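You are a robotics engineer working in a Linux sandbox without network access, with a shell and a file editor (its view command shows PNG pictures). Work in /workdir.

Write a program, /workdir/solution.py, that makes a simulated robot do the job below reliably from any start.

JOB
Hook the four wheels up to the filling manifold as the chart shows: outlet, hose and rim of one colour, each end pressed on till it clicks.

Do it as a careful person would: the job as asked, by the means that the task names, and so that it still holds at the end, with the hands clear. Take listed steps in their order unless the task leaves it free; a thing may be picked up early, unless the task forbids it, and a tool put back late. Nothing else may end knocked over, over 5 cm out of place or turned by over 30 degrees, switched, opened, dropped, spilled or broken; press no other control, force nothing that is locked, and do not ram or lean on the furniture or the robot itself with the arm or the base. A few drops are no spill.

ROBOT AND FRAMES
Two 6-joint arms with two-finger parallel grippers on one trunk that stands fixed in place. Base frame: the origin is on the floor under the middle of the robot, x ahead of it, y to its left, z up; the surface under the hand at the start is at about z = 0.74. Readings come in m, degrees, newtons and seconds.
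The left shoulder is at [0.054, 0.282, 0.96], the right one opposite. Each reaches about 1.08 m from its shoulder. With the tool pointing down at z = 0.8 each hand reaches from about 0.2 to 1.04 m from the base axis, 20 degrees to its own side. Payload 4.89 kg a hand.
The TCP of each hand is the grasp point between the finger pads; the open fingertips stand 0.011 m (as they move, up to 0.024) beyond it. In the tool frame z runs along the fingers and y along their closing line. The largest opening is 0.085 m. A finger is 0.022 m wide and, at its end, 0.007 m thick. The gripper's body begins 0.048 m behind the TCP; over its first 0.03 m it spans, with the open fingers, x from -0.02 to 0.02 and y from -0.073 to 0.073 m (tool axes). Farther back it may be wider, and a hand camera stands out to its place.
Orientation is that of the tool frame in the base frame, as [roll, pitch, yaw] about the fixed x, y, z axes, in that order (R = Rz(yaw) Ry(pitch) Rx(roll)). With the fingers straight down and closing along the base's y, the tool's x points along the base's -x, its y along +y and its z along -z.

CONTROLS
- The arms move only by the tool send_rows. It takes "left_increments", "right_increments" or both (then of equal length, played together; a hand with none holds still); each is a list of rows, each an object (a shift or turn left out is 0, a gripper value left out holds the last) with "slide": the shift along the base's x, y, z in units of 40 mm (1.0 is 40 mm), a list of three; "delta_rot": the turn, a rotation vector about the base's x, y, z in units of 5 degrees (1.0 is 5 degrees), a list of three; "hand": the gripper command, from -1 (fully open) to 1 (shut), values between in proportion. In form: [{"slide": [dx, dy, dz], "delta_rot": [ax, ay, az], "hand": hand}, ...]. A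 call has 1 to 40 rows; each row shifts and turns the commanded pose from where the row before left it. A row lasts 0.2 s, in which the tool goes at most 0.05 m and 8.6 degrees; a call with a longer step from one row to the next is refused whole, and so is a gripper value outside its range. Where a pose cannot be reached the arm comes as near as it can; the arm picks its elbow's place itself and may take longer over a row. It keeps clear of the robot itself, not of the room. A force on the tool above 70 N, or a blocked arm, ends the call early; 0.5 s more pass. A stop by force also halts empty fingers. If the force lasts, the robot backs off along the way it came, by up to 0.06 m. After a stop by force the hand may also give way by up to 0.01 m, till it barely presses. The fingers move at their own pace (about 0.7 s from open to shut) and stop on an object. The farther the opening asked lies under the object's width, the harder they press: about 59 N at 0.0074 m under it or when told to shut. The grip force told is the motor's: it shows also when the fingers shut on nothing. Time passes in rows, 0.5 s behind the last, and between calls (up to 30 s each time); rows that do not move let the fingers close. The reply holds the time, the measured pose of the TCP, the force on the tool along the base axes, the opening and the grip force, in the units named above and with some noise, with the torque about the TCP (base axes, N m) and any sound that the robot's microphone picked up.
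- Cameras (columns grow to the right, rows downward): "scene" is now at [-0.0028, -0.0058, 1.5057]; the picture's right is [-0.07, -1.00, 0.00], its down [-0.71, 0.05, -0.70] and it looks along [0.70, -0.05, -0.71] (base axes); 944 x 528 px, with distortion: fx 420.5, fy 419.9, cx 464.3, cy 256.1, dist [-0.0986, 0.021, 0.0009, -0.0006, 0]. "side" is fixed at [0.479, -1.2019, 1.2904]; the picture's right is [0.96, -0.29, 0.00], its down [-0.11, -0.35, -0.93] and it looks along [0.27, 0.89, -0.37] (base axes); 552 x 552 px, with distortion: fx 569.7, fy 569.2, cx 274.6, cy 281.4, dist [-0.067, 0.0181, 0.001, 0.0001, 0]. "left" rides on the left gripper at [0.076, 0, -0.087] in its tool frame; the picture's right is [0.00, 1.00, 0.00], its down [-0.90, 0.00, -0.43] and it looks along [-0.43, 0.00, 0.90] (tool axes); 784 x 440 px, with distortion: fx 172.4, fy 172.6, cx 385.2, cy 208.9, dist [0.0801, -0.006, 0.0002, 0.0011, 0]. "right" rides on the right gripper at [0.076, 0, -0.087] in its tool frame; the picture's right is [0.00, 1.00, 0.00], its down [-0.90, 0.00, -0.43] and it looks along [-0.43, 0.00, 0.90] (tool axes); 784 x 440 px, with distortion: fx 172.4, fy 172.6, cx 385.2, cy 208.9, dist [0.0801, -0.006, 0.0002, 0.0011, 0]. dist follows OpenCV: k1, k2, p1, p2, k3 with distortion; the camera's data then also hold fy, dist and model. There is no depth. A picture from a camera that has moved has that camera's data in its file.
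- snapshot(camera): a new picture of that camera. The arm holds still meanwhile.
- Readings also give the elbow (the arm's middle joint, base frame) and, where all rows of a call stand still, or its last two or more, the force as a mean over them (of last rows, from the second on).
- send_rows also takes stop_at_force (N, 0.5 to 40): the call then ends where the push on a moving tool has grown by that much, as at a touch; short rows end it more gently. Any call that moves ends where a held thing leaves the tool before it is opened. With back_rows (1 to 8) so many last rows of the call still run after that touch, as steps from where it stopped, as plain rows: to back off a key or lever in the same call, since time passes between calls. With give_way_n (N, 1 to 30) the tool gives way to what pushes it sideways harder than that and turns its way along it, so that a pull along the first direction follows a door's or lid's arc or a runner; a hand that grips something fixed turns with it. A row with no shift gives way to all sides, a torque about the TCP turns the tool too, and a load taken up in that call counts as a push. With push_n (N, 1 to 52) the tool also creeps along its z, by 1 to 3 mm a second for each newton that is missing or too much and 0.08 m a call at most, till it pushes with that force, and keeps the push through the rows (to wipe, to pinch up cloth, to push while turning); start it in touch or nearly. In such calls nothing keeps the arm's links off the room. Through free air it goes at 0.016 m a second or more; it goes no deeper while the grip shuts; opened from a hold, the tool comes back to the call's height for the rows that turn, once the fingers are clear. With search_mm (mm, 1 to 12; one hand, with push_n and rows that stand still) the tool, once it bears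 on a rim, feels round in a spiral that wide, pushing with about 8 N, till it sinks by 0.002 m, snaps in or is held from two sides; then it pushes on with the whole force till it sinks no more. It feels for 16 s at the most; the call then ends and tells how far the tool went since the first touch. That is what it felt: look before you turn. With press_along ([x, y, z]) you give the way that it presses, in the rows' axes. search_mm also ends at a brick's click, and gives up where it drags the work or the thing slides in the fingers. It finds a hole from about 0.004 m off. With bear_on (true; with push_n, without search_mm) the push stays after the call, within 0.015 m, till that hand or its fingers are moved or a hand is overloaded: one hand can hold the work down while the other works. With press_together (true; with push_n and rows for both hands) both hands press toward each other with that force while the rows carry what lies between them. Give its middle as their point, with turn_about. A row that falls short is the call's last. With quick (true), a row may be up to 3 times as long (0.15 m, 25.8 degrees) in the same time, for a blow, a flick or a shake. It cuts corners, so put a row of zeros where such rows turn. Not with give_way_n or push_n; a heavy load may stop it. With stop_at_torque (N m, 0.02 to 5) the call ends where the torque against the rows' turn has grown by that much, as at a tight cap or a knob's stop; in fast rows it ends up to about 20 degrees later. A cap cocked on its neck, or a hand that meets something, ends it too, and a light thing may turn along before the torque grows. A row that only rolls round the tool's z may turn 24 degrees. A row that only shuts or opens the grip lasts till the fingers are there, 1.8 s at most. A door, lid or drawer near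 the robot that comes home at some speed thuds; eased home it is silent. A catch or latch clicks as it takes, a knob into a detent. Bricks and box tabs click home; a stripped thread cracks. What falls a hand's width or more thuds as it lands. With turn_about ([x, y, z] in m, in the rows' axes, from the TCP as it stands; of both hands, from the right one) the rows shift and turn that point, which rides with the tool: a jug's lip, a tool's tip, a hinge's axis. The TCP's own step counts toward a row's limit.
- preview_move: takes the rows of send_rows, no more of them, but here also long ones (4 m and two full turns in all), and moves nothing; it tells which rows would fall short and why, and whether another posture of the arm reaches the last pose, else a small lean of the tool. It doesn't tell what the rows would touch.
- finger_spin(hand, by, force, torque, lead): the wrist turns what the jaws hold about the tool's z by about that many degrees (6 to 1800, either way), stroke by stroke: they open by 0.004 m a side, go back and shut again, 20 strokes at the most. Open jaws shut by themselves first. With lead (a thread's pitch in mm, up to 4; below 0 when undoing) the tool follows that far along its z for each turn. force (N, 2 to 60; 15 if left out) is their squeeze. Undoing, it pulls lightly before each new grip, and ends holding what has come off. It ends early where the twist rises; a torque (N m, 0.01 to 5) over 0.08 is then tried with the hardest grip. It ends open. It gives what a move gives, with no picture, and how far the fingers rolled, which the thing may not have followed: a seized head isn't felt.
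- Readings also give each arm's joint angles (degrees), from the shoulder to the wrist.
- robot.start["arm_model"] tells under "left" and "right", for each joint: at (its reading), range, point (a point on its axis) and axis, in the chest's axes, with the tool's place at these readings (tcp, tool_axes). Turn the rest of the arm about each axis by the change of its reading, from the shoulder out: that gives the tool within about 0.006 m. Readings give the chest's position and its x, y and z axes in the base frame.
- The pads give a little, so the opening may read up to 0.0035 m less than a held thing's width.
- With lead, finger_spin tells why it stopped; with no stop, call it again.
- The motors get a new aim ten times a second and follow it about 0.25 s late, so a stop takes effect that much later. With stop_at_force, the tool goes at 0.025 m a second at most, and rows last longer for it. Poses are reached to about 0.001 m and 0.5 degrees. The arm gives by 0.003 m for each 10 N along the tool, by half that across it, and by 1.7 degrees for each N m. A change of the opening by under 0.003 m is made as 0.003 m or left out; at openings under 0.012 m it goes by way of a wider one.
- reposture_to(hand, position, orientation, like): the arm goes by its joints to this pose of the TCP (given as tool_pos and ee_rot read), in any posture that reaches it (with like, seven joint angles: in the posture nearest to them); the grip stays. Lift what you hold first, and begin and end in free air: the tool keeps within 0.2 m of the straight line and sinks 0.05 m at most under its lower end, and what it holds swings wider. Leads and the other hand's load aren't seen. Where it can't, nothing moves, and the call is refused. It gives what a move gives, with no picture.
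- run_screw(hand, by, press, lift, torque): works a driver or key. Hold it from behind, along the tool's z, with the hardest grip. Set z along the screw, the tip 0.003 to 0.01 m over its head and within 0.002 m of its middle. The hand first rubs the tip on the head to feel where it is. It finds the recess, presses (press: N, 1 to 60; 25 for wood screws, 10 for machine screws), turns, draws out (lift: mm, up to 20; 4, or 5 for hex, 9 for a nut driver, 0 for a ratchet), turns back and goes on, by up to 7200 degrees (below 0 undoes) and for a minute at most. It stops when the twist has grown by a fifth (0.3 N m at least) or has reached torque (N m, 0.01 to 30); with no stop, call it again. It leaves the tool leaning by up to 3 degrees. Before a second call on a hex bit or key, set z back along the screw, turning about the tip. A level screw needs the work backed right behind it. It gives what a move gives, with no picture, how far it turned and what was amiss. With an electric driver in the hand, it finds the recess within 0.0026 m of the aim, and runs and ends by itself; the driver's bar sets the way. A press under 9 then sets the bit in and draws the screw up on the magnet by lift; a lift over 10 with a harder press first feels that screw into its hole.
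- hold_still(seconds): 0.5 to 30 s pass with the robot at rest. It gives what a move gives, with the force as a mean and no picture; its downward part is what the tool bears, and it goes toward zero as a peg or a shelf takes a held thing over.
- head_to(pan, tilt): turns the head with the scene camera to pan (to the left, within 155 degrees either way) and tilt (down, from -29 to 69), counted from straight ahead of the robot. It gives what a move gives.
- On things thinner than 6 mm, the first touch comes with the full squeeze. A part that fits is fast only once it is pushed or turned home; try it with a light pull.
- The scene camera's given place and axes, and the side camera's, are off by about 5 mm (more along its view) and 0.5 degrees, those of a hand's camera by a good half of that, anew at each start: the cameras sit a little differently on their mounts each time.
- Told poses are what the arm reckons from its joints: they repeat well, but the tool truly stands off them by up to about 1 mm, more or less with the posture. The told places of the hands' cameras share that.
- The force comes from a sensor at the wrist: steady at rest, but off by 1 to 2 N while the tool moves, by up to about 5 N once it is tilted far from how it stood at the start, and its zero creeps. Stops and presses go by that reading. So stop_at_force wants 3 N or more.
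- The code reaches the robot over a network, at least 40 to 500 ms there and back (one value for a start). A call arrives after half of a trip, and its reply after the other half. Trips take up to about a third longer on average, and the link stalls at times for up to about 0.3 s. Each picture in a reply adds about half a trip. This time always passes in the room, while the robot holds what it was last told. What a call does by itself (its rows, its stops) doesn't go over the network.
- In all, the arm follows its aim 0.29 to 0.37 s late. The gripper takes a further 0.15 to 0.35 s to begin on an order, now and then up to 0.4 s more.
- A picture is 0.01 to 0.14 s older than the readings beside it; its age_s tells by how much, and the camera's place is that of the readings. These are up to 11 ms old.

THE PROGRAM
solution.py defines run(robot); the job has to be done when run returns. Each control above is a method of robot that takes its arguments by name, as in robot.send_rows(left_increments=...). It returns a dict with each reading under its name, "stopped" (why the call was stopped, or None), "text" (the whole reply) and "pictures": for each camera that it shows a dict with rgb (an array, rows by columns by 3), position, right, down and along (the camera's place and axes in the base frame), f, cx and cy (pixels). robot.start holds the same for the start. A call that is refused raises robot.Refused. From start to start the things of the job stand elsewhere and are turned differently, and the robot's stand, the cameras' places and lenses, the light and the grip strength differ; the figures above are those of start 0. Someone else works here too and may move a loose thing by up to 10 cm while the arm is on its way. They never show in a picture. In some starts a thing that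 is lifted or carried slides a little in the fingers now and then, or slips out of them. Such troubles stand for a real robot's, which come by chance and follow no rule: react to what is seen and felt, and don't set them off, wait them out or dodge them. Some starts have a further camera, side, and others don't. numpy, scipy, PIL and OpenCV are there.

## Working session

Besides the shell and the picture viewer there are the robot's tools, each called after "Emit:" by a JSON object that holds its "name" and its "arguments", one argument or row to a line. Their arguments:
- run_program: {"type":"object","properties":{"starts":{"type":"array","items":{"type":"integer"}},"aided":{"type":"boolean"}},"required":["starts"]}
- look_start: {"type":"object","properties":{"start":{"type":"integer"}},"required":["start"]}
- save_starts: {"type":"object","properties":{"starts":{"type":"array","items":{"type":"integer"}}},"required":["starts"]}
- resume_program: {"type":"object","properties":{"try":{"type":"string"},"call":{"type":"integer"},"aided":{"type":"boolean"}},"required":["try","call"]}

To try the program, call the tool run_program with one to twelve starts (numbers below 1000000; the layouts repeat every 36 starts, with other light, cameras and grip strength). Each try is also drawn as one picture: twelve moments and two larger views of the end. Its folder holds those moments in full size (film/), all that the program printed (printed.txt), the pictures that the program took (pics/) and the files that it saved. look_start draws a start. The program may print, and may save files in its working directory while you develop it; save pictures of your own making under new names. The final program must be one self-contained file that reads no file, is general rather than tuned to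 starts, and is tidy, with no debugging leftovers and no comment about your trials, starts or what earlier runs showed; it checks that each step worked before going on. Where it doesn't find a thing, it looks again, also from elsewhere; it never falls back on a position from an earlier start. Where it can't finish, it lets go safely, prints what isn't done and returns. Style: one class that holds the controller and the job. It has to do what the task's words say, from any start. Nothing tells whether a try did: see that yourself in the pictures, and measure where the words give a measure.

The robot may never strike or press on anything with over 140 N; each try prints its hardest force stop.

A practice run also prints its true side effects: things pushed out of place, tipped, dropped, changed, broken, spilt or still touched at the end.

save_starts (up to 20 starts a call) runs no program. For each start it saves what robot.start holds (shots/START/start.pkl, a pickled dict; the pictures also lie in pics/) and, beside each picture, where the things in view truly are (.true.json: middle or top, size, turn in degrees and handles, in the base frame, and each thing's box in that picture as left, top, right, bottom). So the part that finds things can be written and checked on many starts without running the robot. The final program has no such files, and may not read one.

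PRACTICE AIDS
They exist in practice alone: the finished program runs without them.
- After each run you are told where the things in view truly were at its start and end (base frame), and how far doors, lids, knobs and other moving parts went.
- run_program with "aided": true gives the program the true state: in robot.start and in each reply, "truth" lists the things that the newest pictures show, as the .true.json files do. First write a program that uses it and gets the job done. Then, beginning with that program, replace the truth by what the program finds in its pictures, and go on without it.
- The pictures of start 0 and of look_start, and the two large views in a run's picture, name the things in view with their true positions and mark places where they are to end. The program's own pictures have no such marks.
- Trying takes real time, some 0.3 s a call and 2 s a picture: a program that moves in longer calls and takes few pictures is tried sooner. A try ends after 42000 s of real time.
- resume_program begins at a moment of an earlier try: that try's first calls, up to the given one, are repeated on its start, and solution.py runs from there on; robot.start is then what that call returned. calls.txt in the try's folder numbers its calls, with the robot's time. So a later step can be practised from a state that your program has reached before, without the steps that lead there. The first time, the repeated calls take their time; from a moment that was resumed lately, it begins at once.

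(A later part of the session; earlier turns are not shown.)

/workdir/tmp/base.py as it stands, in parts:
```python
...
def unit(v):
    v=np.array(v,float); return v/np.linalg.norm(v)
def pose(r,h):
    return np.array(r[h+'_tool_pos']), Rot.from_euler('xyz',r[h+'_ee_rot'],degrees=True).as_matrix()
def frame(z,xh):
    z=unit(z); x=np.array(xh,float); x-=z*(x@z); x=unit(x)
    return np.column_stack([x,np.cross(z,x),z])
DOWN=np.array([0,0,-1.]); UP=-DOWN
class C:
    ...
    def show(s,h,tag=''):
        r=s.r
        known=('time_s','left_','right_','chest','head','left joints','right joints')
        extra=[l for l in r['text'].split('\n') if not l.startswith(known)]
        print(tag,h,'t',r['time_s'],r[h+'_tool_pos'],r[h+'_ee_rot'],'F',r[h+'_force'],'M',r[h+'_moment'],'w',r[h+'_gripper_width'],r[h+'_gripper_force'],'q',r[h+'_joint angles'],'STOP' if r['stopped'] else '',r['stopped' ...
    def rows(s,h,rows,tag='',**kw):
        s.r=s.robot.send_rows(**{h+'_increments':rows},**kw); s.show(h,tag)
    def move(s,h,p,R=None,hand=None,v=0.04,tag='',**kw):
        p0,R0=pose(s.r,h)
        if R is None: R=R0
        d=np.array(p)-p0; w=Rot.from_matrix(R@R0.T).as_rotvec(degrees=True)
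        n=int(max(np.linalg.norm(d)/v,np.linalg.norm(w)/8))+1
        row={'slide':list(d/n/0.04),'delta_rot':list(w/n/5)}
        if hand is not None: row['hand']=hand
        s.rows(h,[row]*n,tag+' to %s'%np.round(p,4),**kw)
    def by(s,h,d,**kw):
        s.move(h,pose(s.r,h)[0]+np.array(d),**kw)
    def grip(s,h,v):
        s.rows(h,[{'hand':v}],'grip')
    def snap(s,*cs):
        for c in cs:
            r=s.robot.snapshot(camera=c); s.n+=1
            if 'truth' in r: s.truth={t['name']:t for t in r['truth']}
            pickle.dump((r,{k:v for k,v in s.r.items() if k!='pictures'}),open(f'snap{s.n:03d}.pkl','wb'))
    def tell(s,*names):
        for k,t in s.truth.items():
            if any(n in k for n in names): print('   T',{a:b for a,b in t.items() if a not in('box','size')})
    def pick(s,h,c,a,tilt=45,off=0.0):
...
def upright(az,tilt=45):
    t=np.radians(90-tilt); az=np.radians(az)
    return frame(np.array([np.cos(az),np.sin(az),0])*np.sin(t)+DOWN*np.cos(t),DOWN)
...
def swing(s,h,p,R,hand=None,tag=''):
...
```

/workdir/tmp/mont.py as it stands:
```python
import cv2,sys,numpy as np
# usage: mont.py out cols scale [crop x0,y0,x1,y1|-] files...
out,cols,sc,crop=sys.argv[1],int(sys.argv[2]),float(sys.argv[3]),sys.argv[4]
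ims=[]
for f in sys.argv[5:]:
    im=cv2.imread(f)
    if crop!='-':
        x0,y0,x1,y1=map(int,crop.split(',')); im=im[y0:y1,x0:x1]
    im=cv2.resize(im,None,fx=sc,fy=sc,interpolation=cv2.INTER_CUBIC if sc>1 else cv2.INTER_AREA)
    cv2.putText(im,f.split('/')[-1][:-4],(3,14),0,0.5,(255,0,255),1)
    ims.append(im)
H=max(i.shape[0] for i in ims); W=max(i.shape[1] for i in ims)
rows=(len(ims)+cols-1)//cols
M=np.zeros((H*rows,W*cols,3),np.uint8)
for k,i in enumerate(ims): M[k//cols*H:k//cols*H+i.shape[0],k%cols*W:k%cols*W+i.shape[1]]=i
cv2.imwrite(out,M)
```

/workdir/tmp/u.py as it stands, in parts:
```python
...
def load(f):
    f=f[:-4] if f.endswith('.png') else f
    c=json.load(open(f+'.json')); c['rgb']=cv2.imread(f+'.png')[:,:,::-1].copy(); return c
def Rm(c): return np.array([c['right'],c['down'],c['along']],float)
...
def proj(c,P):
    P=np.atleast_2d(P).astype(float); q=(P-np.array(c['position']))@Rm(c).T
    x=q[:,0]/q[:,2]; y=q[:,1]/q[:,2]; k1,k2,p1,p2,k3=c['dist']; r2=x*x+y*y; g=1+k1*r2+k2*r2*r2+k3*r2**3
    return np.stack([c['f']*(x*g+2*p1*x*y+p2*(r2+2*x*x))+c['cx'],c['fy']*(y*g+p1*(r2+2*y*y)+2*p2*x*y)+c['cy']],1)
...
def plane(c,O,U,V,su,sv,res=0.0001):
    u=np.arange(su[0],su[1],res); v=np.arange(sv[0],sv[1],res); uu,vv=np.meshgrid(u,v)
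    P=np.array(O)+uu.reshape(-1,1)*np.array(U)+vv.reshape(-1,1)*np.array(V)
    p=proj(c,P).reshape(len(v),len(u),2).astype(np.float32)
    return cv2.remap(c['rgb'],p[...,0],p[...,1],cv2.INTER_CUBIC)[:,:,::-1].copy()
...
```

```bash
cd /workdir; R=$(ls -d runs/* | tail -1); echo $R; grep -A2 'TOUCH\|SEARCH' $R/printed.txt | grep -v '^--' | sed 's/ q \[[^]]*\]//; s/foot_top.*//' | cut -c1-330; grep '^AT' $R/printed.txt | cut -c1-20 | tr '\n' ' '; tail -32 $R/printed.txt | grep -v '^right\|^left_\|^chest' | cut -c1-400
```

```text
runs/007_start0
TOUCH left t 98.7 [0.9175, 0.0942, 0.8509] [179.8, 56.0, 109.8] F [-2.5, -0.1, 0.4] M [-0.01, -0.02, 0.18] w 0.0197 59.4 STOP stopped in row 6 (left hand): the force on the tool changed by as much as was asked; the commanded pose now lies on the row's line, as far along as the tool got ["stopped in row 6 (left hand): the force o
   T {'name': 'yellow valve chuck', 'centre': [0.922, 0.08, 0.838], 'yaw': -139.0, 'tilt': 1, '
   T {'name': 'yellow-rimmed wheel', 'centre': [0.955, 0.08, 0.779], 'yaw': -91.0, 'tilt': 0, '
TOUCH left t 103.7 [0.9193, 0.0939, 0.8524] [-179.8, 55.4, 110.1] F [-2.4, -1.3, 0.9] M [0.09, -0.14, 0.34] w 0.0197 59.0 STOP stopped in row 5 (left hand): the force on the tool changed by as much as was asked; the commanded pose now lies on the row's line, as far along as the tool got ["stopped in row 5 (left hand): the force 
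   T {'name': 'yellow valve chuck', 'centre': [0.923, 0.08, 0.839], 'yaw': -139.0, 'tilt': 1, '
   T {'name': 'yellow-rimmed wheel', 'centre': [0.955, 0.08, 0.779], 'yaw': -91.0, 'tilt': 0, '
TOUCH left t 108.6 [0.9209, 0.0937, 0.8523] [179.3, 55.8, 109.8] F [-1.6, 0.4, 0.5] M [-0.08, -0.08, 0.18] w 0.0197 59.1 STOP stopped in row 5 (left hand): the force on the tool changed by as much as was asked; the commanded pose now lies on the row's line, as far along as the tool got ["stopped in row 5 (left hand): the force o
   T {'name': 'yellow valve chuck', 'centre': [0.925, 0.08, 0.84], 'yaw': -138.0, 'tilt': 1, '
   T {'name': 'yellow-rimmed wheel', 'centre': [0.955, 0.08, 0.779], 'yaw': -91.0, 'tilt': 0, '
TOUCH left t 113.5 [0.9213, 0.0946, 0.8524] [179.6, 55.8, 109.7] F [-1.3, -1.1, 0.3] M [-0.05, -0.05, 0.18] w 0.0197 58.9 STOP stopped in row 5 (left hand): the force on the tool changed by as much as was asked; the commanded pose now lies on the row's line, as far along as the tool got ["stopped in row 5 (left hand): the force 
   T {'name': 'yellow valve chuck', 'centre': [0.925, 0.081, 0.84], 'yaw': -139.0, 'tilt': 1, '
   T {'name': 'yellow-rimmed wheel', 'centre': [0.955, 0.08, 0.779], 'yaw': -91.0, 'tilt': 0, '
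TOUCH left t 118.9 [0.9166, 0.0942, 0.8495] [179.5, 56.2, 109.6] F [-1.1, -1.0, -0.7] M [-0.03, -0.1, 0.24] w 0.0197 58.6 STOP stopped in row 7 (left hand): the force on the tool changed by as much as was asked; the commanded pose now lies on the row's line, as far along as the tool got ["stopped in row 7 (left hand): the force 
   T {'name': 'yellow valve chuck', 'centre': [0.921, 0.08, 0.837], 'yaw': -139.0, 'tilt': 1, '
   T {'name': 'yellow-rimmed wheel', 'centre': [0.955, 0.08, 0.779], 'yaw': -91.0, 'tilt': 0, '
TOUCH left t 123.9 [0.915, 0.0939, 0.8512] [179.1, 56.0, 109.7] F [-1.0, -0.2, 0.6] M [-0.05, -0.09, 0.19] w 0.0197 58.7 STOP stopped in row 6 (left hand): the force on the tool changed by as much as was asked; the commanded pose now lies on the row's line, as far along as the tool got ["stopped in row 6 (left hand): the force o
   T {'name': 'yellow valve chuck', 'centre': [0.919, 0.08, 0.838], 'yaw': -138.0, 'tilt': 1, '
   T {'name': 'yellow-rimmed wheel', 'centre': [0.955, 0.08, 0.779], 'yaw': -91.0, 'tilt': 0, '
TOUCH left t 128.9 [0.9139, 0.094, 0.852] [179.8, 56.0, 109.7] F [-2.4, -0.5, 1.0] M [0.0, -0.1, 0.26] w 0.0197 59.3 STOP stopped in row 5 (left hand): the force on the tool changed by as much as was asked; the commanded pose now lies on the row's line, as far along as the tool got ["stopped in row 5 (left hand): the force on th
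   T {'name': 'yellow valve chuck', 'centre': [0.918, 0.08, 0.84], 'yaw': -139.0, 'tilt': 1, '
   T {'name': 'yellow-rimmed wheel', 'centre': [0.955, 0.08, 0.779], 'yaw': -91.0, 'tilt': 0, '
TOUCH left t 134.1 [0.9179, 0.0948, 0.8514] [179.9, 55.8, 109.8] F [-2.0, -1.0, 0.1] M [-0.01, -0.05, 0.21] w 0.0197 59.0 STOP stopped in row 5 (left hand): the force on the tool changed by as much as was asked; the commanded pose now lies on the row's line, as far along as the tool got ["stopped in row 5 (left hand): the force 
   T {'name': 'yellow valve chuck', 'centre': [0.922, 0.081, 0.839], 'yaw': -139.0, 'tilt': 1, '
   T {'name': 'yellow-rimmed wheel', 'centre': [0.955, 0.08, 0.779], 'yaw': -91.0, 'tilt': 0, '
TOUCH left t 139.2 [0.9175, 0.0965, 0.8524] [179.9, 55.8, 109.8] F [-1.0, -0.9, 1.2] M [0.05, -0.03, 0.16] w 0.0197 59.0 STOP stopped in row 5 (left hand): the force on the tool changed by as much as was asked; the commanded pose now lies on the row's line, as far along as the tool got ["stopped in row 5 (left hand): the force o
   T {'name': 'yellow valve chuck', 'centre': [0.922, 0.083, 0.84], 'yaw': -139.0, 'tilt': 1, '
   T {'name': 'yellow-rimmed wheel', 'centre': [0.955, 0.08, 0.779], 'yaw': -91.0, 'tilt': 0, '
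TOUCH left t 144.2 [0.9173, 0.0974, 0.8522] [179.7, 56.1, 109.5] F [-2.2, -0.7, 0.1] M [-0.07, -0.13, 0.28] w 0.0197 58.5 STOP stopped in row 5 (left hand): the force on the tool changed by as much as was asked; the commanded pose now lies on the row's line, as far along as the tool got ["stopped in row 5 (left hand): the force 
   T {'name': 'yellow valve chuck', 'centre': [0.922, 0.084, 0.84], 'yaw': -139.0, 'tilt': 1, '
   T {'name': 'yellow-rimmed wheel', 'centre': [0.955, 0.08, 0.779], 'yaw': -91.0, 'tilt': 0, '
TOUCH left t 149.2 [0.9176, 0.0928, 0.8512] [180.0, 55.7, 110.2] F [-1.9, 0.5, 0.3] M [0.03, 0.02, 0.13] w 0.0197 58.8 STOP stopped in row 5 (left hand): the force on the tool changed by as much as was asked; the commanded pose now lies on the row's line, as far along as the tool got ["stopped in row 5 (left hand): the force on 
   T {'name': 'yellow valve chuck', 'centre': [0.922, 0.079, 0.838], 'yaw': -139.0, 'tilt': 1, '
   T {'name': 'yellow-rimmed wheel', 'centre': [0.955, 0.08, 0.779], 'yaw': -91.0, 'tilt': 0, '
TOUCH left t 154.3 [0.9176, 0.0917, 0.8522] [179.7, 56.0, 109.4] F [-1.7, -0.4, 0.5] M [0.0, -0.06, 0.22] w 0.0197 58.6 STOP stopped in row 6 (left hand): the force on the tool changed by as much as was asked; the commanded pose now lies on the row's line, as far along as the tool got ["stopped in row 6 (left hand): the force on
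   T {'name': 'yellow valve chuck', 'centre': [0.922, 0.078, 0.839], 'yaw': -139.0, 'tilt': 1, '
   T {'name': 'yellow-rimmed wheel', 'centre': [0.955, 0.08, 0.779], 'yaw': -91.0, 'tilt': 0, '
TOUCH left t 159.3 [0.9181, 0.0905, 0.8523] [-179.5, 55.8, 110.5] F [-2.1, -0.8, 0.6] M [0.01, -0.11, 0.27] w 0.0197 58.6 STOP stopped in row 6 (left hand): the force on the tool changed by as much as was asked; the commanded pose now lies on the row's line, as far along as the tool got ["stopped in row 6 (left hand): the force 
   T {'name': 'yellow valve chuck', 'centre': [0.922, 0.077, 0.839], 'yaw': -139.0, 'tilt': 1, '
   T {'name': 'yellow-rimmed wheel', 'centre': [0.955, 0.08, 0.779], 'yaw': -91.0, 'tilt': 0, '
SEARCH left t 174.7 [0.9168, 0.0932, 0.8236] [179.3, 60.0, 109.5] F [-4.6, -0.8, 2.2] M [0.08, 0.08, 0.12] w 0.0192 58.5 STOP stopped in row 10 (left hand): it sank and bears again, or is held from two sides; the commanded pose is now the measured one ['the left tool went since the first touch: [-0.0041, -0.0027, -0.0287]', 'hea
time_s: 174.7
left_tool_pos: [0.9168, 0.0932, 0.8236]
AT 0 0 to [0.9179 0. AT 1.5 0 to [0.9194  AT 2.5 0 to [0.9204  AT 3.5 0 to [0.9214  AT -1.5 0 to [0.9164 AT -2.5 0 to [0.9154 AT -3.5 0 to [0.9144 AT 0 1.5 to [0.9179  AT 0 2.5 to [0.9179  AT 0 3.5 to [0.9179  AT 0 -1.5 to [0.9179 AT 0 -2.5 to [0.9179 AT 0 -3.5 to [0.9179 AT to [0.9209 0.0961 AT to [0.9209 0.0961 0.8548] left t 162.6 [0.9209, 0.0959, 0.855] [179.8, 55.9, 109.9] F [-2.8, -0.4, -0.6] M [-0.02, -0.11, 0.26] w 0.0197 59.1 q [0.1, 62.0, 0.0, 61.2, 150.4, 39.1, -56.7]   []
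SEARCH left t 174.7 [0.9168, 0.0932, 0.8236] [179.3, 60.0, 109.5] F [-4.6, -0.8, 2.2] M [0.08, 0.08, 0.12] w 0.0192 58.5 q [-0.3, 65.9, 0.0, 61.9, 158.4, 35.6, -54.3] STOP stopped in row 10 (left hand): it sank and bears again, or is held from two sides; the commanded pose is now the measured one ['the left tool went since the first touch: [-0.0041, -0.0027, -0.0287]', 'heard: snap', 'stopped in r
time_s: 174.7
left joints allow a turn about the tool's z of: [120.0, -230.0]
the left tool went since the first touch: [-0.0041, -0.0027, -0.0287]
head pan, tilt: [-3.9, 45.6]
heard: snap
stopped in row 10 (left hand): it sank and bears again, or is held from two sides; the commanded pose is now the measured one
   T {'name': 'yellow filling hose', 'centre': [0.903, 0.063, 0.846], 'corners': [[0.97, 0.086, 0.859], [0.802, 0.026, 0.851], [0.802, 0.026, 0.851], [0.97, 0.082, 0.843]], 'top_z': 0.879}
   T {'name': 'yellow hose plug', 'centre': [0.801, 0.025, 0.822], 'yaw': 1.0, 'tilt': 2, 'foot_top_z': [0.793, 0.852]}
   T {'name': 'yellow valve chuck', 'centre': [0.921, 0.08, 0.83], 'yaw': -141.0, 'tilt': 0, 'foot_top_z': [0.809, 0.852]}
   T {'name': 'yellow-rimmed wheel', 'centre': [0.955, 0.08, 0.779], 'yaw': -91.0, 'tilt': 0, 'foot_top_z': [0.74, 0.818]}
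```

```bash
cd /workdir; sed -i "s/if not l.startswith(known)\]/if not l.startswith(known+('stopped',))]/; s/r\['stopped'\] or '',extra/(r['stopped'] or '')[:70],extra/" tmp/base.py; cat tmp/base.py - > solution.py <<'E'
import sys,io
def run(robot):
    c=C(robot)
    log=open('log.txt','w'); so=sys.stdout; sys.stdout=log
    c.swing('left',[0.62,0.12,0.95],frame(DOWN,[-1,0,0]),hand=0.55)
    c.swing('right',[0.62,-0.06,1.08],frame([0,0.94,-0.34],[0,0,-1]) if 0 else frame([0,0.97,0.1],[0,0,1]))
    c.snap('right'); c.grip('left',-1); c.snap('right')
    c.swing('left',[0.62,0.12,0.95],frame(DOWN,[0,1,0])); c.snap('right')
    c.grip('left',0.15); c.snap('right');c.grip('left',0.55); c.snap('right')
    c.swing('right',[0.6,-0.45,1.05],frame(DOWN,[-1,0,0]))
    h='left'
    # red hose: plug first, then chuck
    a=unit([np.cos(np.radians(90)),np.sin(np.radians(90)),0]); ctr=np.array([0.655,0.405,0.749])
    c.swing(h,[0.66,0.36,0.9],frame(a+DOWN,a))
    g,ax=c.pick(h,ctr-a*0.0065,a)
    c.by(h,[0,0,0.03],v=0.02); c.by(h,[0,-0.1,0.08])
    R=upright(-30); tip=g+ax*0.0355; o=np.array([0.800,0.075,0.808])
    c.swing(h,o+UP*0.05-R@tip,R); c.move(h,o+UP*0.005-R@tip,R)
    c.rows(h,[{}]*5,'SEARCH',push_n=12,search_mm=5,press_along=[0,0,-1])
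    for f in (20,28,36,44,52):
        if 'snap' in c.r['text']: break
        c.rows(h,[{}]*10,'PUSH',push_n=f,press_along=[0,0,-1])
    c.rows(h,[{}]*2)
    c.grip(h,0.2); p,R=pose(c.r,h); c.move(h,p-R[:,2]*0.06); c.snap('side',h); c.tell('red')
    T=c.truth; cc=np.array(T['red valve chuck']['centre']); e=min(T['red filling hose']['corners'],key=lambda q:np.linalg.norm(q-cc))
    a=cc-e; a[2]=0; a=unit(a)
    if abs(np.linalg.norm(cc-e)-0.0215)>0.003: a=np.array([0,-1.,0])
    c.by(h,[-0.05,0,0.1]); c.swing(h,cc-a*0.06+UP*0.2,frame(a+DOWN,a))
    g,ax=c.pick(h,cc,a)
    c.by(h,[0,0,0.03],v=0.02); c.by(h,[0,0.05,0.08]); c.snap('side')
    R=upright(-30); tip=g+ax*0.0215; o=np.array([0.822,0.265,0.818])
    c.swing(h,[0.66,0.2,0.9],R); c.snap('side')
    c.swing(h,o+UP*0.06-R@tip,R); c.snap(h); c.move(h,o+UP*0.005-R@tip,R); c.snap('side',h)
    c.rows(h,[{}]*5,'SEARCH',push_n=12,search_mm=5,press_along=[0,0,-1])
    for f in (20,28,36,44,52):
        if 'snap' in c.r['text']: break
        c.rows(h,[{}]*10,'PUSH',push_n=f,press_along=[0,0,-1])
    c.rows(h,[{}]*2)
    c.grip(h,0.2); p,R=pose(c.r,h); c.move(h,p-R[:,2]*0.06); c.by(h,[-0.1,0.1,0.1]); c.snap('side','scene',h); c.tell('red')
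    sys.stdout=so; log.close()
E
```

```text
(no output)
```

Emit:
{"name": "run_program", "arguments": {
  "starts": [0],
  "aided": true
}}

```text
start 0: the program ran to its end; ended at 125 s after 65 calls; force stops 0; side effects: none; picture: runs/008_start0/film.png
truly, at the start (base frame, m): red filling hose middle [0.659, 0.156, 0.744]; red hose plug middle [0.655, 0.405, 0.749], turned -172.0 degrees; red valve chuck middle [0.666, -0.086, 0.749], turned -175.0 degrees; green filling hose middle [0.706, -0.086, 0.744]; green hose plug middle [0.699, 0.163, 0.749], turned -171.0 degrees; green valve chuck middle [0.713, -0.328, 0.749], turned -174.0 degrees; yellow filling hose middle [0.75, 0.227, 0.745]; yellow hose plug middle [0.757, 0.406, 0.749], turned -175.0 degrees; yellow valve chuck middle [0.74, 0.056, 0.749], turned -179.0 degrees; blue filling hose middle [0.726, -0.255, 0.745]; blue hose plug middle [0.722, -0.076, 0.749], turned -171.0 degrees; blue valve chuck middle [0.726, -0.427, 0.749], turned -174.0 degrees; green-rimmed wheel middle [0.867, -0.271, 0.779], turned -93.0 degrees; red-rimmed wheel middle [0.855, 0.265, 0.779], turned -90.0 degrees
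truly, at the end (base frame, m): red filling hose middle [0.652, 0.039, 0.758]; red hose plug middle [0.799, 0.075, 0.822], turned -31.0 degrees; red valve chuck middle [0.581, 0.024, 0.547], turned 55.0 degrees; green filling hose middle [0.706, -0.086, 0.744]; green hose plug middle [0.699, 0.163, 0.749], turned -171.0 degrees; green valve chuck middle [0.713, -0.328, 0.749], turned -174.0 degrees; yellow filling hose middle [0.75, 0.227, 0.745]; yellow hose plug middle [0.757, 0.406, 0.749], turned -175.0 degrees; yellow valve chuck middle [0.74, 0.056, 0.749], turned -179.0 degrees; blue filling hose middle [0.726, -0.255, 0.745]; blue hose plug middle [0.722, -0.076, 0.749], turned -171.0 degrees; blue valve chuck middle [0.726, -0.427, 0.749], turned -174.0 degrees; red-rimmed wheel middle [0.851, 0.264, 0.779], turned -90.0 degrees; green-rimmed wheel middle [0.867, -0.271, 0.779], turned -93.0 degrees
```

```bash
cd /workdir; R=$(ls -d runs/* | tail -1); echo $R; grep -B1 -A1 'SEARCH\|PUSH\|STOP\|^grip' $R/log.txt | tail -n +9 | grep -v '^--' | sed 's/ q \[[^]]*\]//; s/M \[[^]]*\]//' | cut -c1-290; grep ' T ' $R/log.txt | cut -c1-200; python tmp/mont.py tmp/b.png 5 1.4 150,130,390,370 $(ls $R/pics/*side.png | tail -n 5); cat > tmp/t.py <<'E'
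import sys; sys.path.insert(0,'tmp')
from u import *
exec(open('tmp/base.py').read())
R_=sys.argv[1]; ims=[]
for i in (1,3,4,5):
    s,r=pickle.load(open(f'{R_}/snap{i:03d}.pkl','rb')); c=s['pictures']['right']; p,R=pose(r,'left')
    im=plane(c,p,R[:,0] if i<3 else R[:,1],R[:,2],(-.105,.105),(-.30,.04),0.0005)
    im=np.clip(255*(im/255.)**0.6,0,255).astype(np.uint8)
    for x in range(10,420,40): im[::4,x]=(255,0,255)
    for y in range(0,680,40): im[y,::4]=(255,0,255)
    im[600]=(0,0,255); im[:,210]=(0,0,255); ims.append(im); print(r['left_gripper_width'],c['position'])
a=np.hstack(ims); b=cv2.imread('tmp/b.png'); W=min(a.shape[1],b.shape[1])
cv2.imwrite('tmp/a.png',np.vstack([a[:,:W],b[:,:W]]))
E
python tmp/t.py $R
```

```text
runs/008_start0
grip left t 34.3 [0.6551, 0.3894, 0.7659] [-179.8, -45.0, 89.8] F [1.1, 2.9, 2.2]  w 0.0181 58.8   []
 to [0.6551 0.3894 0.7959] left t 35.7 [0.6549, 0.3896, 0.7955] [-179.8, -45.0, 89.8] F [-0.3, 3.6, 0.3]  w 0.0181 58.6   []
 to [0.7854 0.0835 0.8576] left t 42.6 [0.7855, 0.084, 0.8582] [-179.8, 45.1, 150.3] F [-0.6, 1.4, 0.8]  w 0.0181 58.9   []
SEARCH left t 58.1 [0.7867, 0.084, 0.8441] [-179.5, 45.3, 150.2] F [-1.3, 1.7, 2.3]  w 0.0181 58.9 STOP stopped in row 5 (left hand): it sank and bears again, or is held from ['the left tool went since the first touch: [0.0007, 0.0002, -0.0051]']
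PUSH left t 60.9 [0.7862, 0.0843, 0.8437] [-179.5, 46.2, 150.1] F [-6.1, 2.6, 19.9]  w 0.0181 58.9   []
PUSH left t 63.7 [0.7859, 0.0847, 0.8428] [-179.6, 46.6, 150.0] F [-7.0, 3.0, 26.7]  w 0.0181 59.4   []
PUSH left t 66.5 [0.7859, 0.0845, 0.8378] [-179.7, 47.0, 149.9] F [-6.9, 2.2, 35.2]  w 0.0181 58.4   ['heard: snap']
 left t 67.8 [0.7859, 0.0845, 0.8378] [-179.7, 47.0, 149.8] F [-6.8, 1.8, 35.1]  w 0.0181 58.4   []
grip left t 70.0 [0.7859, 0.0845, 0.8377] [-179.7, 46.9, 149.9] F [-0.7, 0.9, 2.6]  w 0.0335 0.0   []
 to [0.7482 0.1067 0.8787] left t 71.2 [0.7497, 0.1064, 0.8607] [-179.4, 45.4, 150.1] F [0.1, 1.4, 0.7]  w 0.0335 0.0   []
 to [ 0.6422 -0.098   0.7659] left t 83.2 [0.6419, -0.0974, 0.7659] [179.6, -44.8, -64.3] F [-1.4, 0.6, 0.1]  w 0.0405 0.3   []
grip left t 85.1 [0.6417, -0.0974, 0.7658] [179.7, -44.8, -64.3] F [-1.2, 0.4, 0.2]  w 0.0 39.8   []
 to [ 0.6417 -0.0974  0.7958] left t 86.5 [0.6416, -0.097, 0.7951] [179.6, -44.8, -64.3] F [-0.6, -0.4, -0.6]  w 0.0 40.0   []
 to [0.8102 0.272  0.8542] left t 97.9 [0.8107, 0.2719, 0.8542] [179.9, 45.1, 149.8] F [-0.9, 1.9, 1.9]  w 0.0 39.7   []
SEARCH left t 104.4 [0.8031, 0.2763, 0.8341] [179.9, 47.2, 149.9] F [-0.9, 0.8, 2.1]  w 0.0 39.5 STOP stopped in row 5 (left hand): it sank and bears again, or is held from ['the left tool went since the first touch: [-0.0068, 0.0043, -0.0081]']
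PUSH left t 107.2 [0.8014, 0.2772, 0.8319] [179.5, 48.2, 149.5] F [-9.1, 3.9, 19.9]  w 0.0 48.7   []
PUSH left t 110.0 [0.8007, 0.2777, 0.8309] [179.4, 48.5, 149.3] F [-13.0, 4.4, 27.1]  w 0.0 48.5   []
PUSH left t 112.8 [0.7992, 0.2786, 0.8291] [179.2, 49.1, 149.1] F [-17.0, 6.9, 35.0]  w 0.0 48.5   []
PUSH left t 115.7 [0.7981, 0.279, 0.8273] [178.9, 49.8, 148.8] F [-20.7, 7.3, 43.8]  w 0.0 49.2   []
PUSH left t 118.5 [0.7969, 0.2799, 0.8252] [178.6, 50.4, 148.6] F [-25.0, 10.6, 51.3]  w 0.0 48.6   []
 left t 119.7 [0.7968, 0.2799, 0.8252] [178.6, 50.4, 148.6] F [-24.8, 10.5, 51.3]  w 0.0 48.5   []
grip left t 121.1 [0.8039, 0.2756, 0.8057] [-179.8, 48.2, 150.1] F [1.3, 0.5, 16.4]  w 0.0348 0.7   []
 to [0.7652 0.2981 0.8457] left t 122.4 [0.7643, 0.2987, 0.8392] [180.0, 47.5, 150.2] F [-0.1, 1.5, 1.2]  w 0.034 0.0   []
   T {'name': 'red filling hose', 'centre': [0.67, 0.04, 0.858], 'corners': [[0.702, 0.096, 0.927], [0.599, -0.004, 0.801], [0.637, -0.087, 0.756], [0.8, 0.075, 0.86]], 'top_z': 0.927}
   T {'name': 'red hose plug', 'centre': [0.8, 0.075, 0.822], 'yaw': -31.0, 'tilt': 1, 'foot_top_z': [0.793, 0.851]}
   T {'name': 'red valve chuck', 'centre': [0.646, -0.106, 0.752], 'yaw': 49.0, 'tilt': 79, 'foot_top_z': [0.736, 0.767]}
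   T {'name': 'red-rimmed wheel', 'centre': [0.855, 0.265, 0.779], 'yaw': -90.0, 'tilt': 0, 'foot_top_z': [0.74, 0.818]}
   T {'name': 'red filling hose', 'centre': [0.652, 0.039, 0.758], 'corners': [[0.799, 0.075, 0.851], [0.577, 0.028, 0.671], [0.581, 0.023, 0.628], [0.799, 0.074, 0.86]], 'top_z': 0.873}
   T {'name': 'red hose plug', 'centre': [0.799, 0.075, 0.822], 'yaw': -31.0, 'tilt': 1, 'foot_top_z': [0.793, 0.851]}
   T {'name': 'red valve chuck', 'centre': [0.581, 0.024, 0.547], 'yaw': 55.0, 'tilt': 3, 'foot_top_z': [0.525, 0.569]}
   T {'name': 'red-rimmed wheel', 'centre': [0.851, 0.264, 0.779], 'yaw': -90.0, 'tilt': 0, 'foot_top_z': [0.74, 0.818]}
0.0197 [ 0.6182 -0.1539  1.1476]
0.0853 [ 0.6184 -0.154   1.1474]
0.0359 [ 0.6183 -0.154   1.1474]
0.0192 [ 0.6184 -0.1541  1.1474]
```

View /workdir/tmp/a.png

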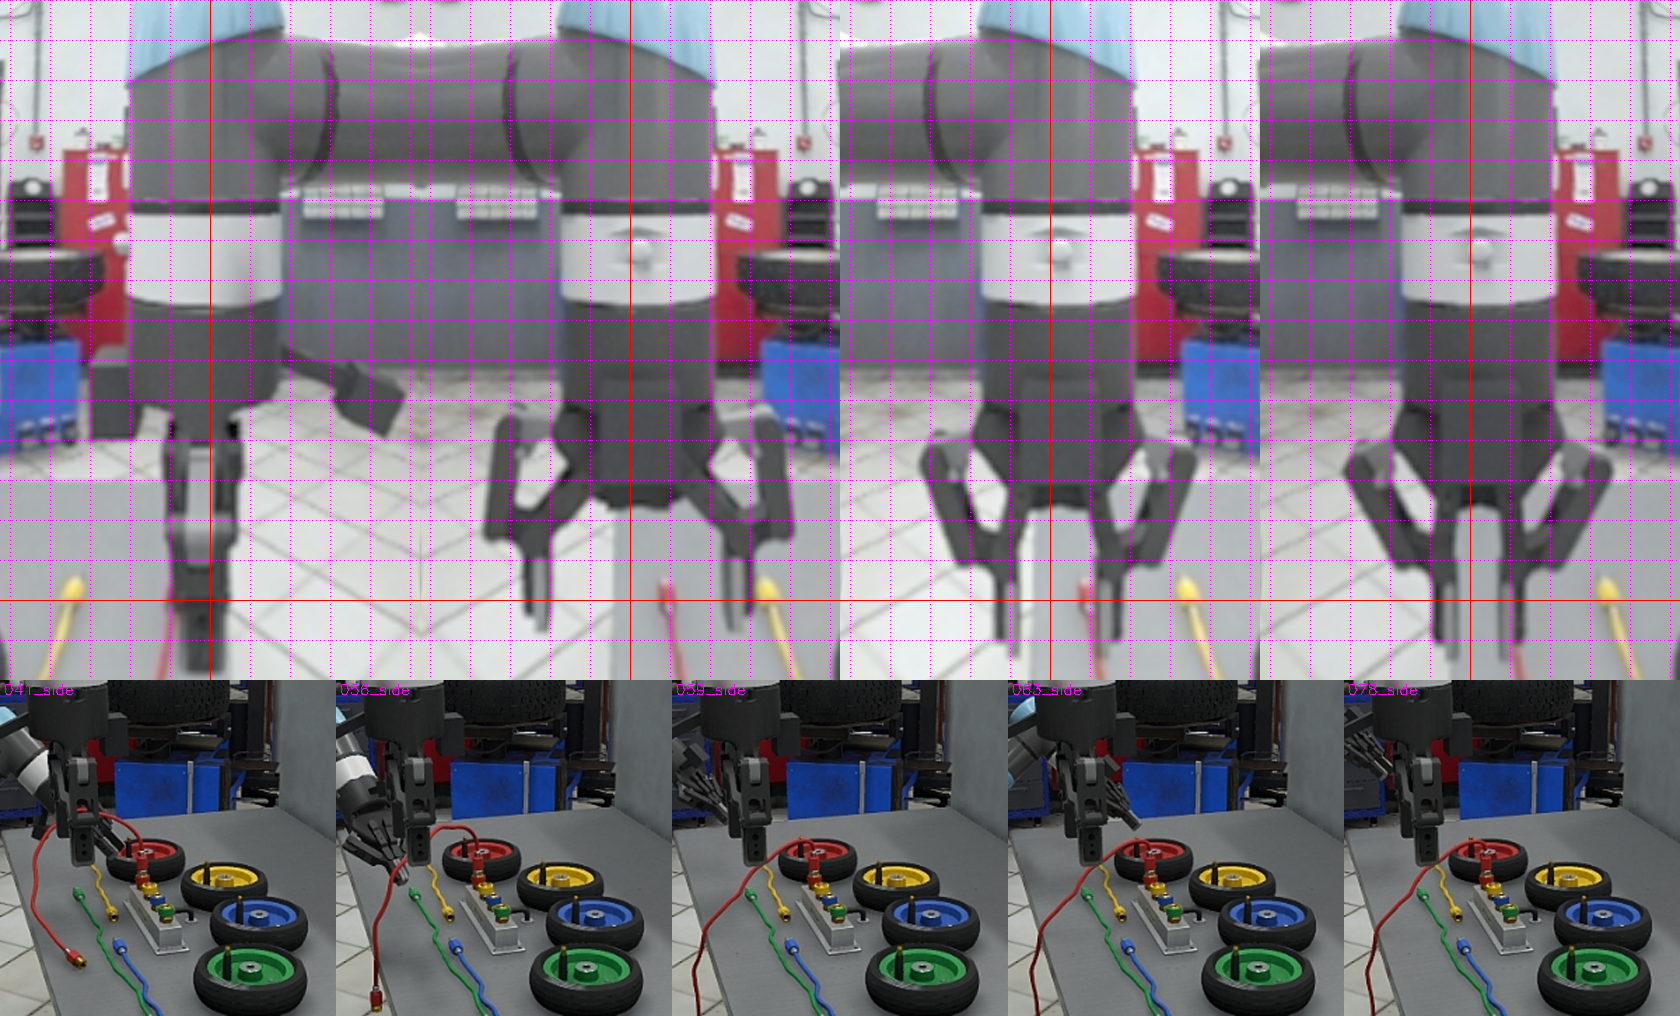

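```bash
cd /workdir
cat > tmp/t.py <<'E'
import json,numpy as np,pickle,cv2
np.set_printoptions(precision=3,suppress=True,linewidth=200)
D={}
for s in range(36):
    for t in json.load(open(f'shots/{s}/pics/000_scene.true.json'))['things']:
        if 'filling' not in t['name']: D.setdefault(t['name'],[]).append(t['centre']+[t['yaw']])
for k,v in D.items():
    v=np.array(v); print(k,len(v),'min',v.min(0),'med',np.median(v,0),'max',v.max(0))
ims=[]
for s in (0,1,2,3,4,5,6,7,8,9,10,11):
    d=pickle.load(open(f'shots/{s}/start.pkl','rb'))
    im=d['pictures']['left' if s%2 else 'right']['rgb'][215:355,225:545,::-1]
    im=cv2.resize(im,None,fx=1.7,fy=1.7,interpolation=cv2.INTER_CUBIC); im[42,::3]=(0,0,255); im[::3,272]=(0,0,255); ims.append(im)
cv2.imwrite('tmp/a.png',np.vstack([np.hstack(ims[i*3:i*3+3]) for i in range(4)]))
print(set((p['f'],p['fy'],p['cx'],p['cy'],tuple(p['dist'])) for s in range(36) for k,p in pickle.load(open(f'shots/{s}/start.pkl','rb'))['pictures'].items() if k in('left','right')))
E
python tmp/t.py | cut -c1-400
```

```text
red hose plug 36 min [   0.626   -0.202    0.749 -180.   ] med [   0.663    0.364    0.749 -173.   ] max [  0.743   0.469   0.755 180.   ]
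red valve chuck 36 min [   0.63    -0.256    0.749 -180.   ] med [   0.653   -0.122    0.749 -175.5  ] max [  1.031   0.054   0.798 179.   ]
green hose plug 36 min [   0.624   -0.428    0.749 -180.   ] med [   0.692    0.127    0.749 -173.   ] max [  1.127   0.277   0.789 173.   ]
green valve chuck 36 min [   0.629   -0.496    0.749 -180.   ] med [   0.677   -0.349    0.749 -174.5  ] max [  0.808  -0.213   0.75  180.   ]
yellow hose plug 36 min [   0.686    0.323    0.749 -178.   ] med [   0.738    0.436    0.749 -169.5  ] max [  0.821   0.542   0.749 179.   ]
yellow valve chuck 36 min [   0.715   -0.025    0.749 -180.   ] med [   0.736    0.086    0.749 -171.5  ] max [  0.792   0.193   0.749 180.   ]
blue hose plug 36 min [   0.712   -0.5      0.749 -179.   ] med [   0.728   -0.065    0.749 -169.   ] max [  1.074   0.087   0.749 180.   ]
blue valve chuck 36 min [   0.642   -0.494    0.749 -180.   ] med [   0.746   -0.41     0.749 -172.5  ] max [  0.876  -0.264   0.751 177.   ]
green-rimmed wheel 32 min [  0.832  -0.367   0.779 -94.   ] med [  0.855  -0.27    0.779 -90.   ] max [  0.9    -0.17    0.781 -87.   ]
red-rimmed wheel 28 min [  0.832   0.165   0.779 -94.   ] med [  0.855   0.265   0.779 -90.   ] max [  0.903   0.371   0.781 -86.   ]
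yellow-rimmed wheel 6 min [  0.926  -0.002   0.779 -94.   ] med [  0.945   0.085   0.779 -90.   ] max [  0.95    0.098   0.779 -89.   ]
blue-rimmed wheel 10 min [  0.927  -0.148   0.779 -91.   ] med [  0.95   -0.098   0.779 -90.   ] max [  0.951  -0.034   0.779 -90.   ]
{(172.4, 172.6, 385.2, 208.9, (np.float64(0.0801), np.float64(-0.006), np.float64(0.0002), np.float64(0.0011), np.float64(0.0)))}
```

View /workdir/tmp/a.png

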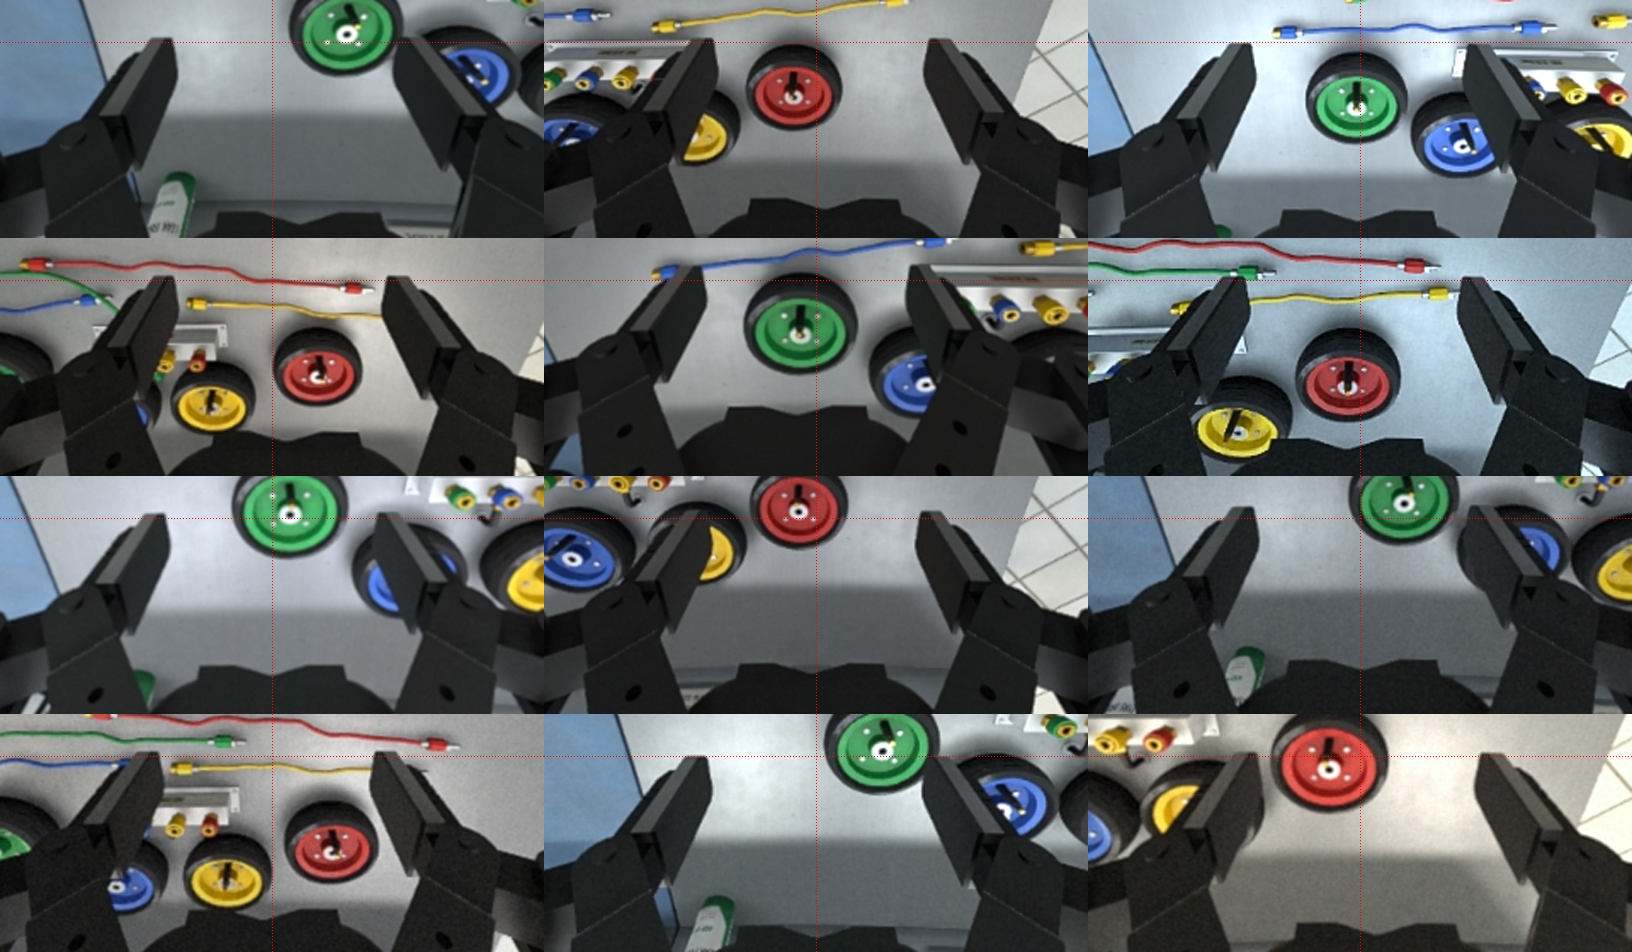

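```bash
cd /workdir; cat > tmp/cal.py <<'E'
import sys; sys.path.insert(0,'tmp')
from u import *
import pickle
from scipy.spatial.transform import Rotation as Rot
from scipy.ndimage import map_coordinates, gaussian_filter1d
from scipy.optimize import least_squares
np.set_printoptions(precision=4,suppress=True,linewidth=200)
cams=[];T=[]
for s in range(36):
    d=pickle.load(open(f'shots/{s}/start.pkl','rb'))
    for h in('left','right'):
        c=dict(d['pictures'][h]); p=np.array(d[h+'_tool_pos']); R=Rot.from_euler('xyz',d[h+'_ee_rot'],degrees=True).as_matrix()
        T.append(np.r_[R.T@(c['position']-p),(Rm(c)@R).ravel(),d[h+'_gripper_width']]); cams.append(c)
T=np.array(T); print(T.mean(0),T.std(0))
c=cams[4].copy(); m=T.mean(0); c.update(position=m[:3],right=m[3:6],down=m[6:9],along=m[9:12])
im=cv2.resize(c['rgb'][215:375,385:545,::-1],None,fx=6,fy=6,interpolation=cv2.INTER_CUBIC)
im=np.clip(255*(im/255.)**0.6,0,255).astype(np.uint8)
w=0.0426
for P in [(0.011,w,0.011),(0.011,w+.007,0.011),(-0.011,w,0.011),(-0.011,w,-0.026),(0.011,w+.007,-0.026),(0.02,0.02,-0.048),(0.02,0.01,-0.048),(0.02,0,-0.048),(0.03,0.02,-0.048)]:
    u=(proj(c,P)[0]-[385,215]+.5)*6; cv2.circle(im,tuple(u.astype(int).tolist()),3,(0,0,255),-1); print(P,proj(c,P))
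cv2.imwrite('tmp/a.png',im)
# colours
H={}
for s in range(36):
    d=pickle.load(open(f'shots/{s}/start.pkl','rb')); tr=json.load(open(f'shots/{s}/pics/000_scene.true.json'))['things']
    for h in('left','right','scene'):
        c=d['pictures'][h]; rgb=c['rgb'].astype(float)
        px=rgb[::4,::4].reshape(-1,3); ok=(px.max(1)<245)&(px.min(1)>70)&((px.max(1)-px.min(1))<0.25*px.max(1))
        g=np.median(px[ok]/px[ok].mean(1,keepdims=True),0); H.setdefault('wb',[]).append(g)
        hsv=cv2.cvtColor((rgb/g/255).astype(np.float32),cv2.COLOR_RGB2HSV)
        for t in tr:
            if 'plug' in t['name'] and h!='scene':
                u=proj(c,t['centre'])[0].round().astype(int)
                if 100<u[0]<680 and 10<u[1]<225:
                    q=hsv[u[1]-5:u[1]+6,u[0]-6:u[0]+7].reshape(-1,3); q=q[np.argsort(-q[:,1]*q[:,2])[:15]]
                    q[:,0]=(q[:,0]+30)%360-30; H.setdefault(t['name'],[]).append(np.median(q,0))
for k,v in H.items(): print(k,len(v),np.percentile(v,[0,5,50,95,100],axis=0).T.round(2).tolist())
E
python tmp/cal.py
```

```text
[ 0.0767 -0.0001 -0.086   0.0001  1.     -0.     -0.9027  0.0001 -0.4303 -0.4303  0.0001  0.9027  0.0852] [0.0004 0.0005 0.0003 0.0011 0.     0.001  0.0005 0.001  0.0011 0.0011 0.001  0.0005 0.0001]
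(0.011, 0.0426, 0.011) [[449.6254 235.4165]]
(0.011, 0.0496, 0.011) [[460.4781 235.5209]]
(-0.011, 0.0426, 0.011) [[444.9786 261.3205]]
(-0.011, 0.0426, -0.026) [[468.8821 313.4459]]
(0.011, 0.0496, -0.026) [[493.5913 281.9523]]
(0.02, 0.02, -0.048) [[446.5011 315.0668]]
(0.02, 0.01, -0.048) [[415.8284 314.3508]]
(0.02, 0, -0.048) [[385.5752 314.0798]]
(0.03, 0.02, -0.048) [[450.8103 293.1002]]
wb 108 [[0.9, 0.95, 1.0, 1.04, 1.06], [0.99, 1.0, 1.01, 1.02, 1.03], [0.94, 0.95, 1.0, 1.04, 1.07]]
red hose plug 36 [[0.11, 0.27, 0.62, 1.13, 1.78], [0.64, 0.65, 0.68, 0.71, 0.73], [0.65, 0.71, 0.8, 0.99, 1.03]]
green hose plug 48 [[4.5, 137.25, 138.29, 139.13, 139.75], [0.51, 0.59, 0.63, 0.68, 0.7], [0.47, 0.51, 0.62, 0.78, 0.85]]
yellow hose plug 18 [[46.76, 47.23, 48.79, 50.16, 51.27], [0.72, 0.74, 0.8, 0.86, 0.88], [0.72, 0.82, 0.91, 1.03, 1.03]]
blue hose plug 38 [[220.82, 220.9, 221.81, 222.55, 222.74], [0.61, 0.61, 0.66, 0.69, 0.71], [0.62, 0.69, 0.77, 0.92, 0.99]]
```

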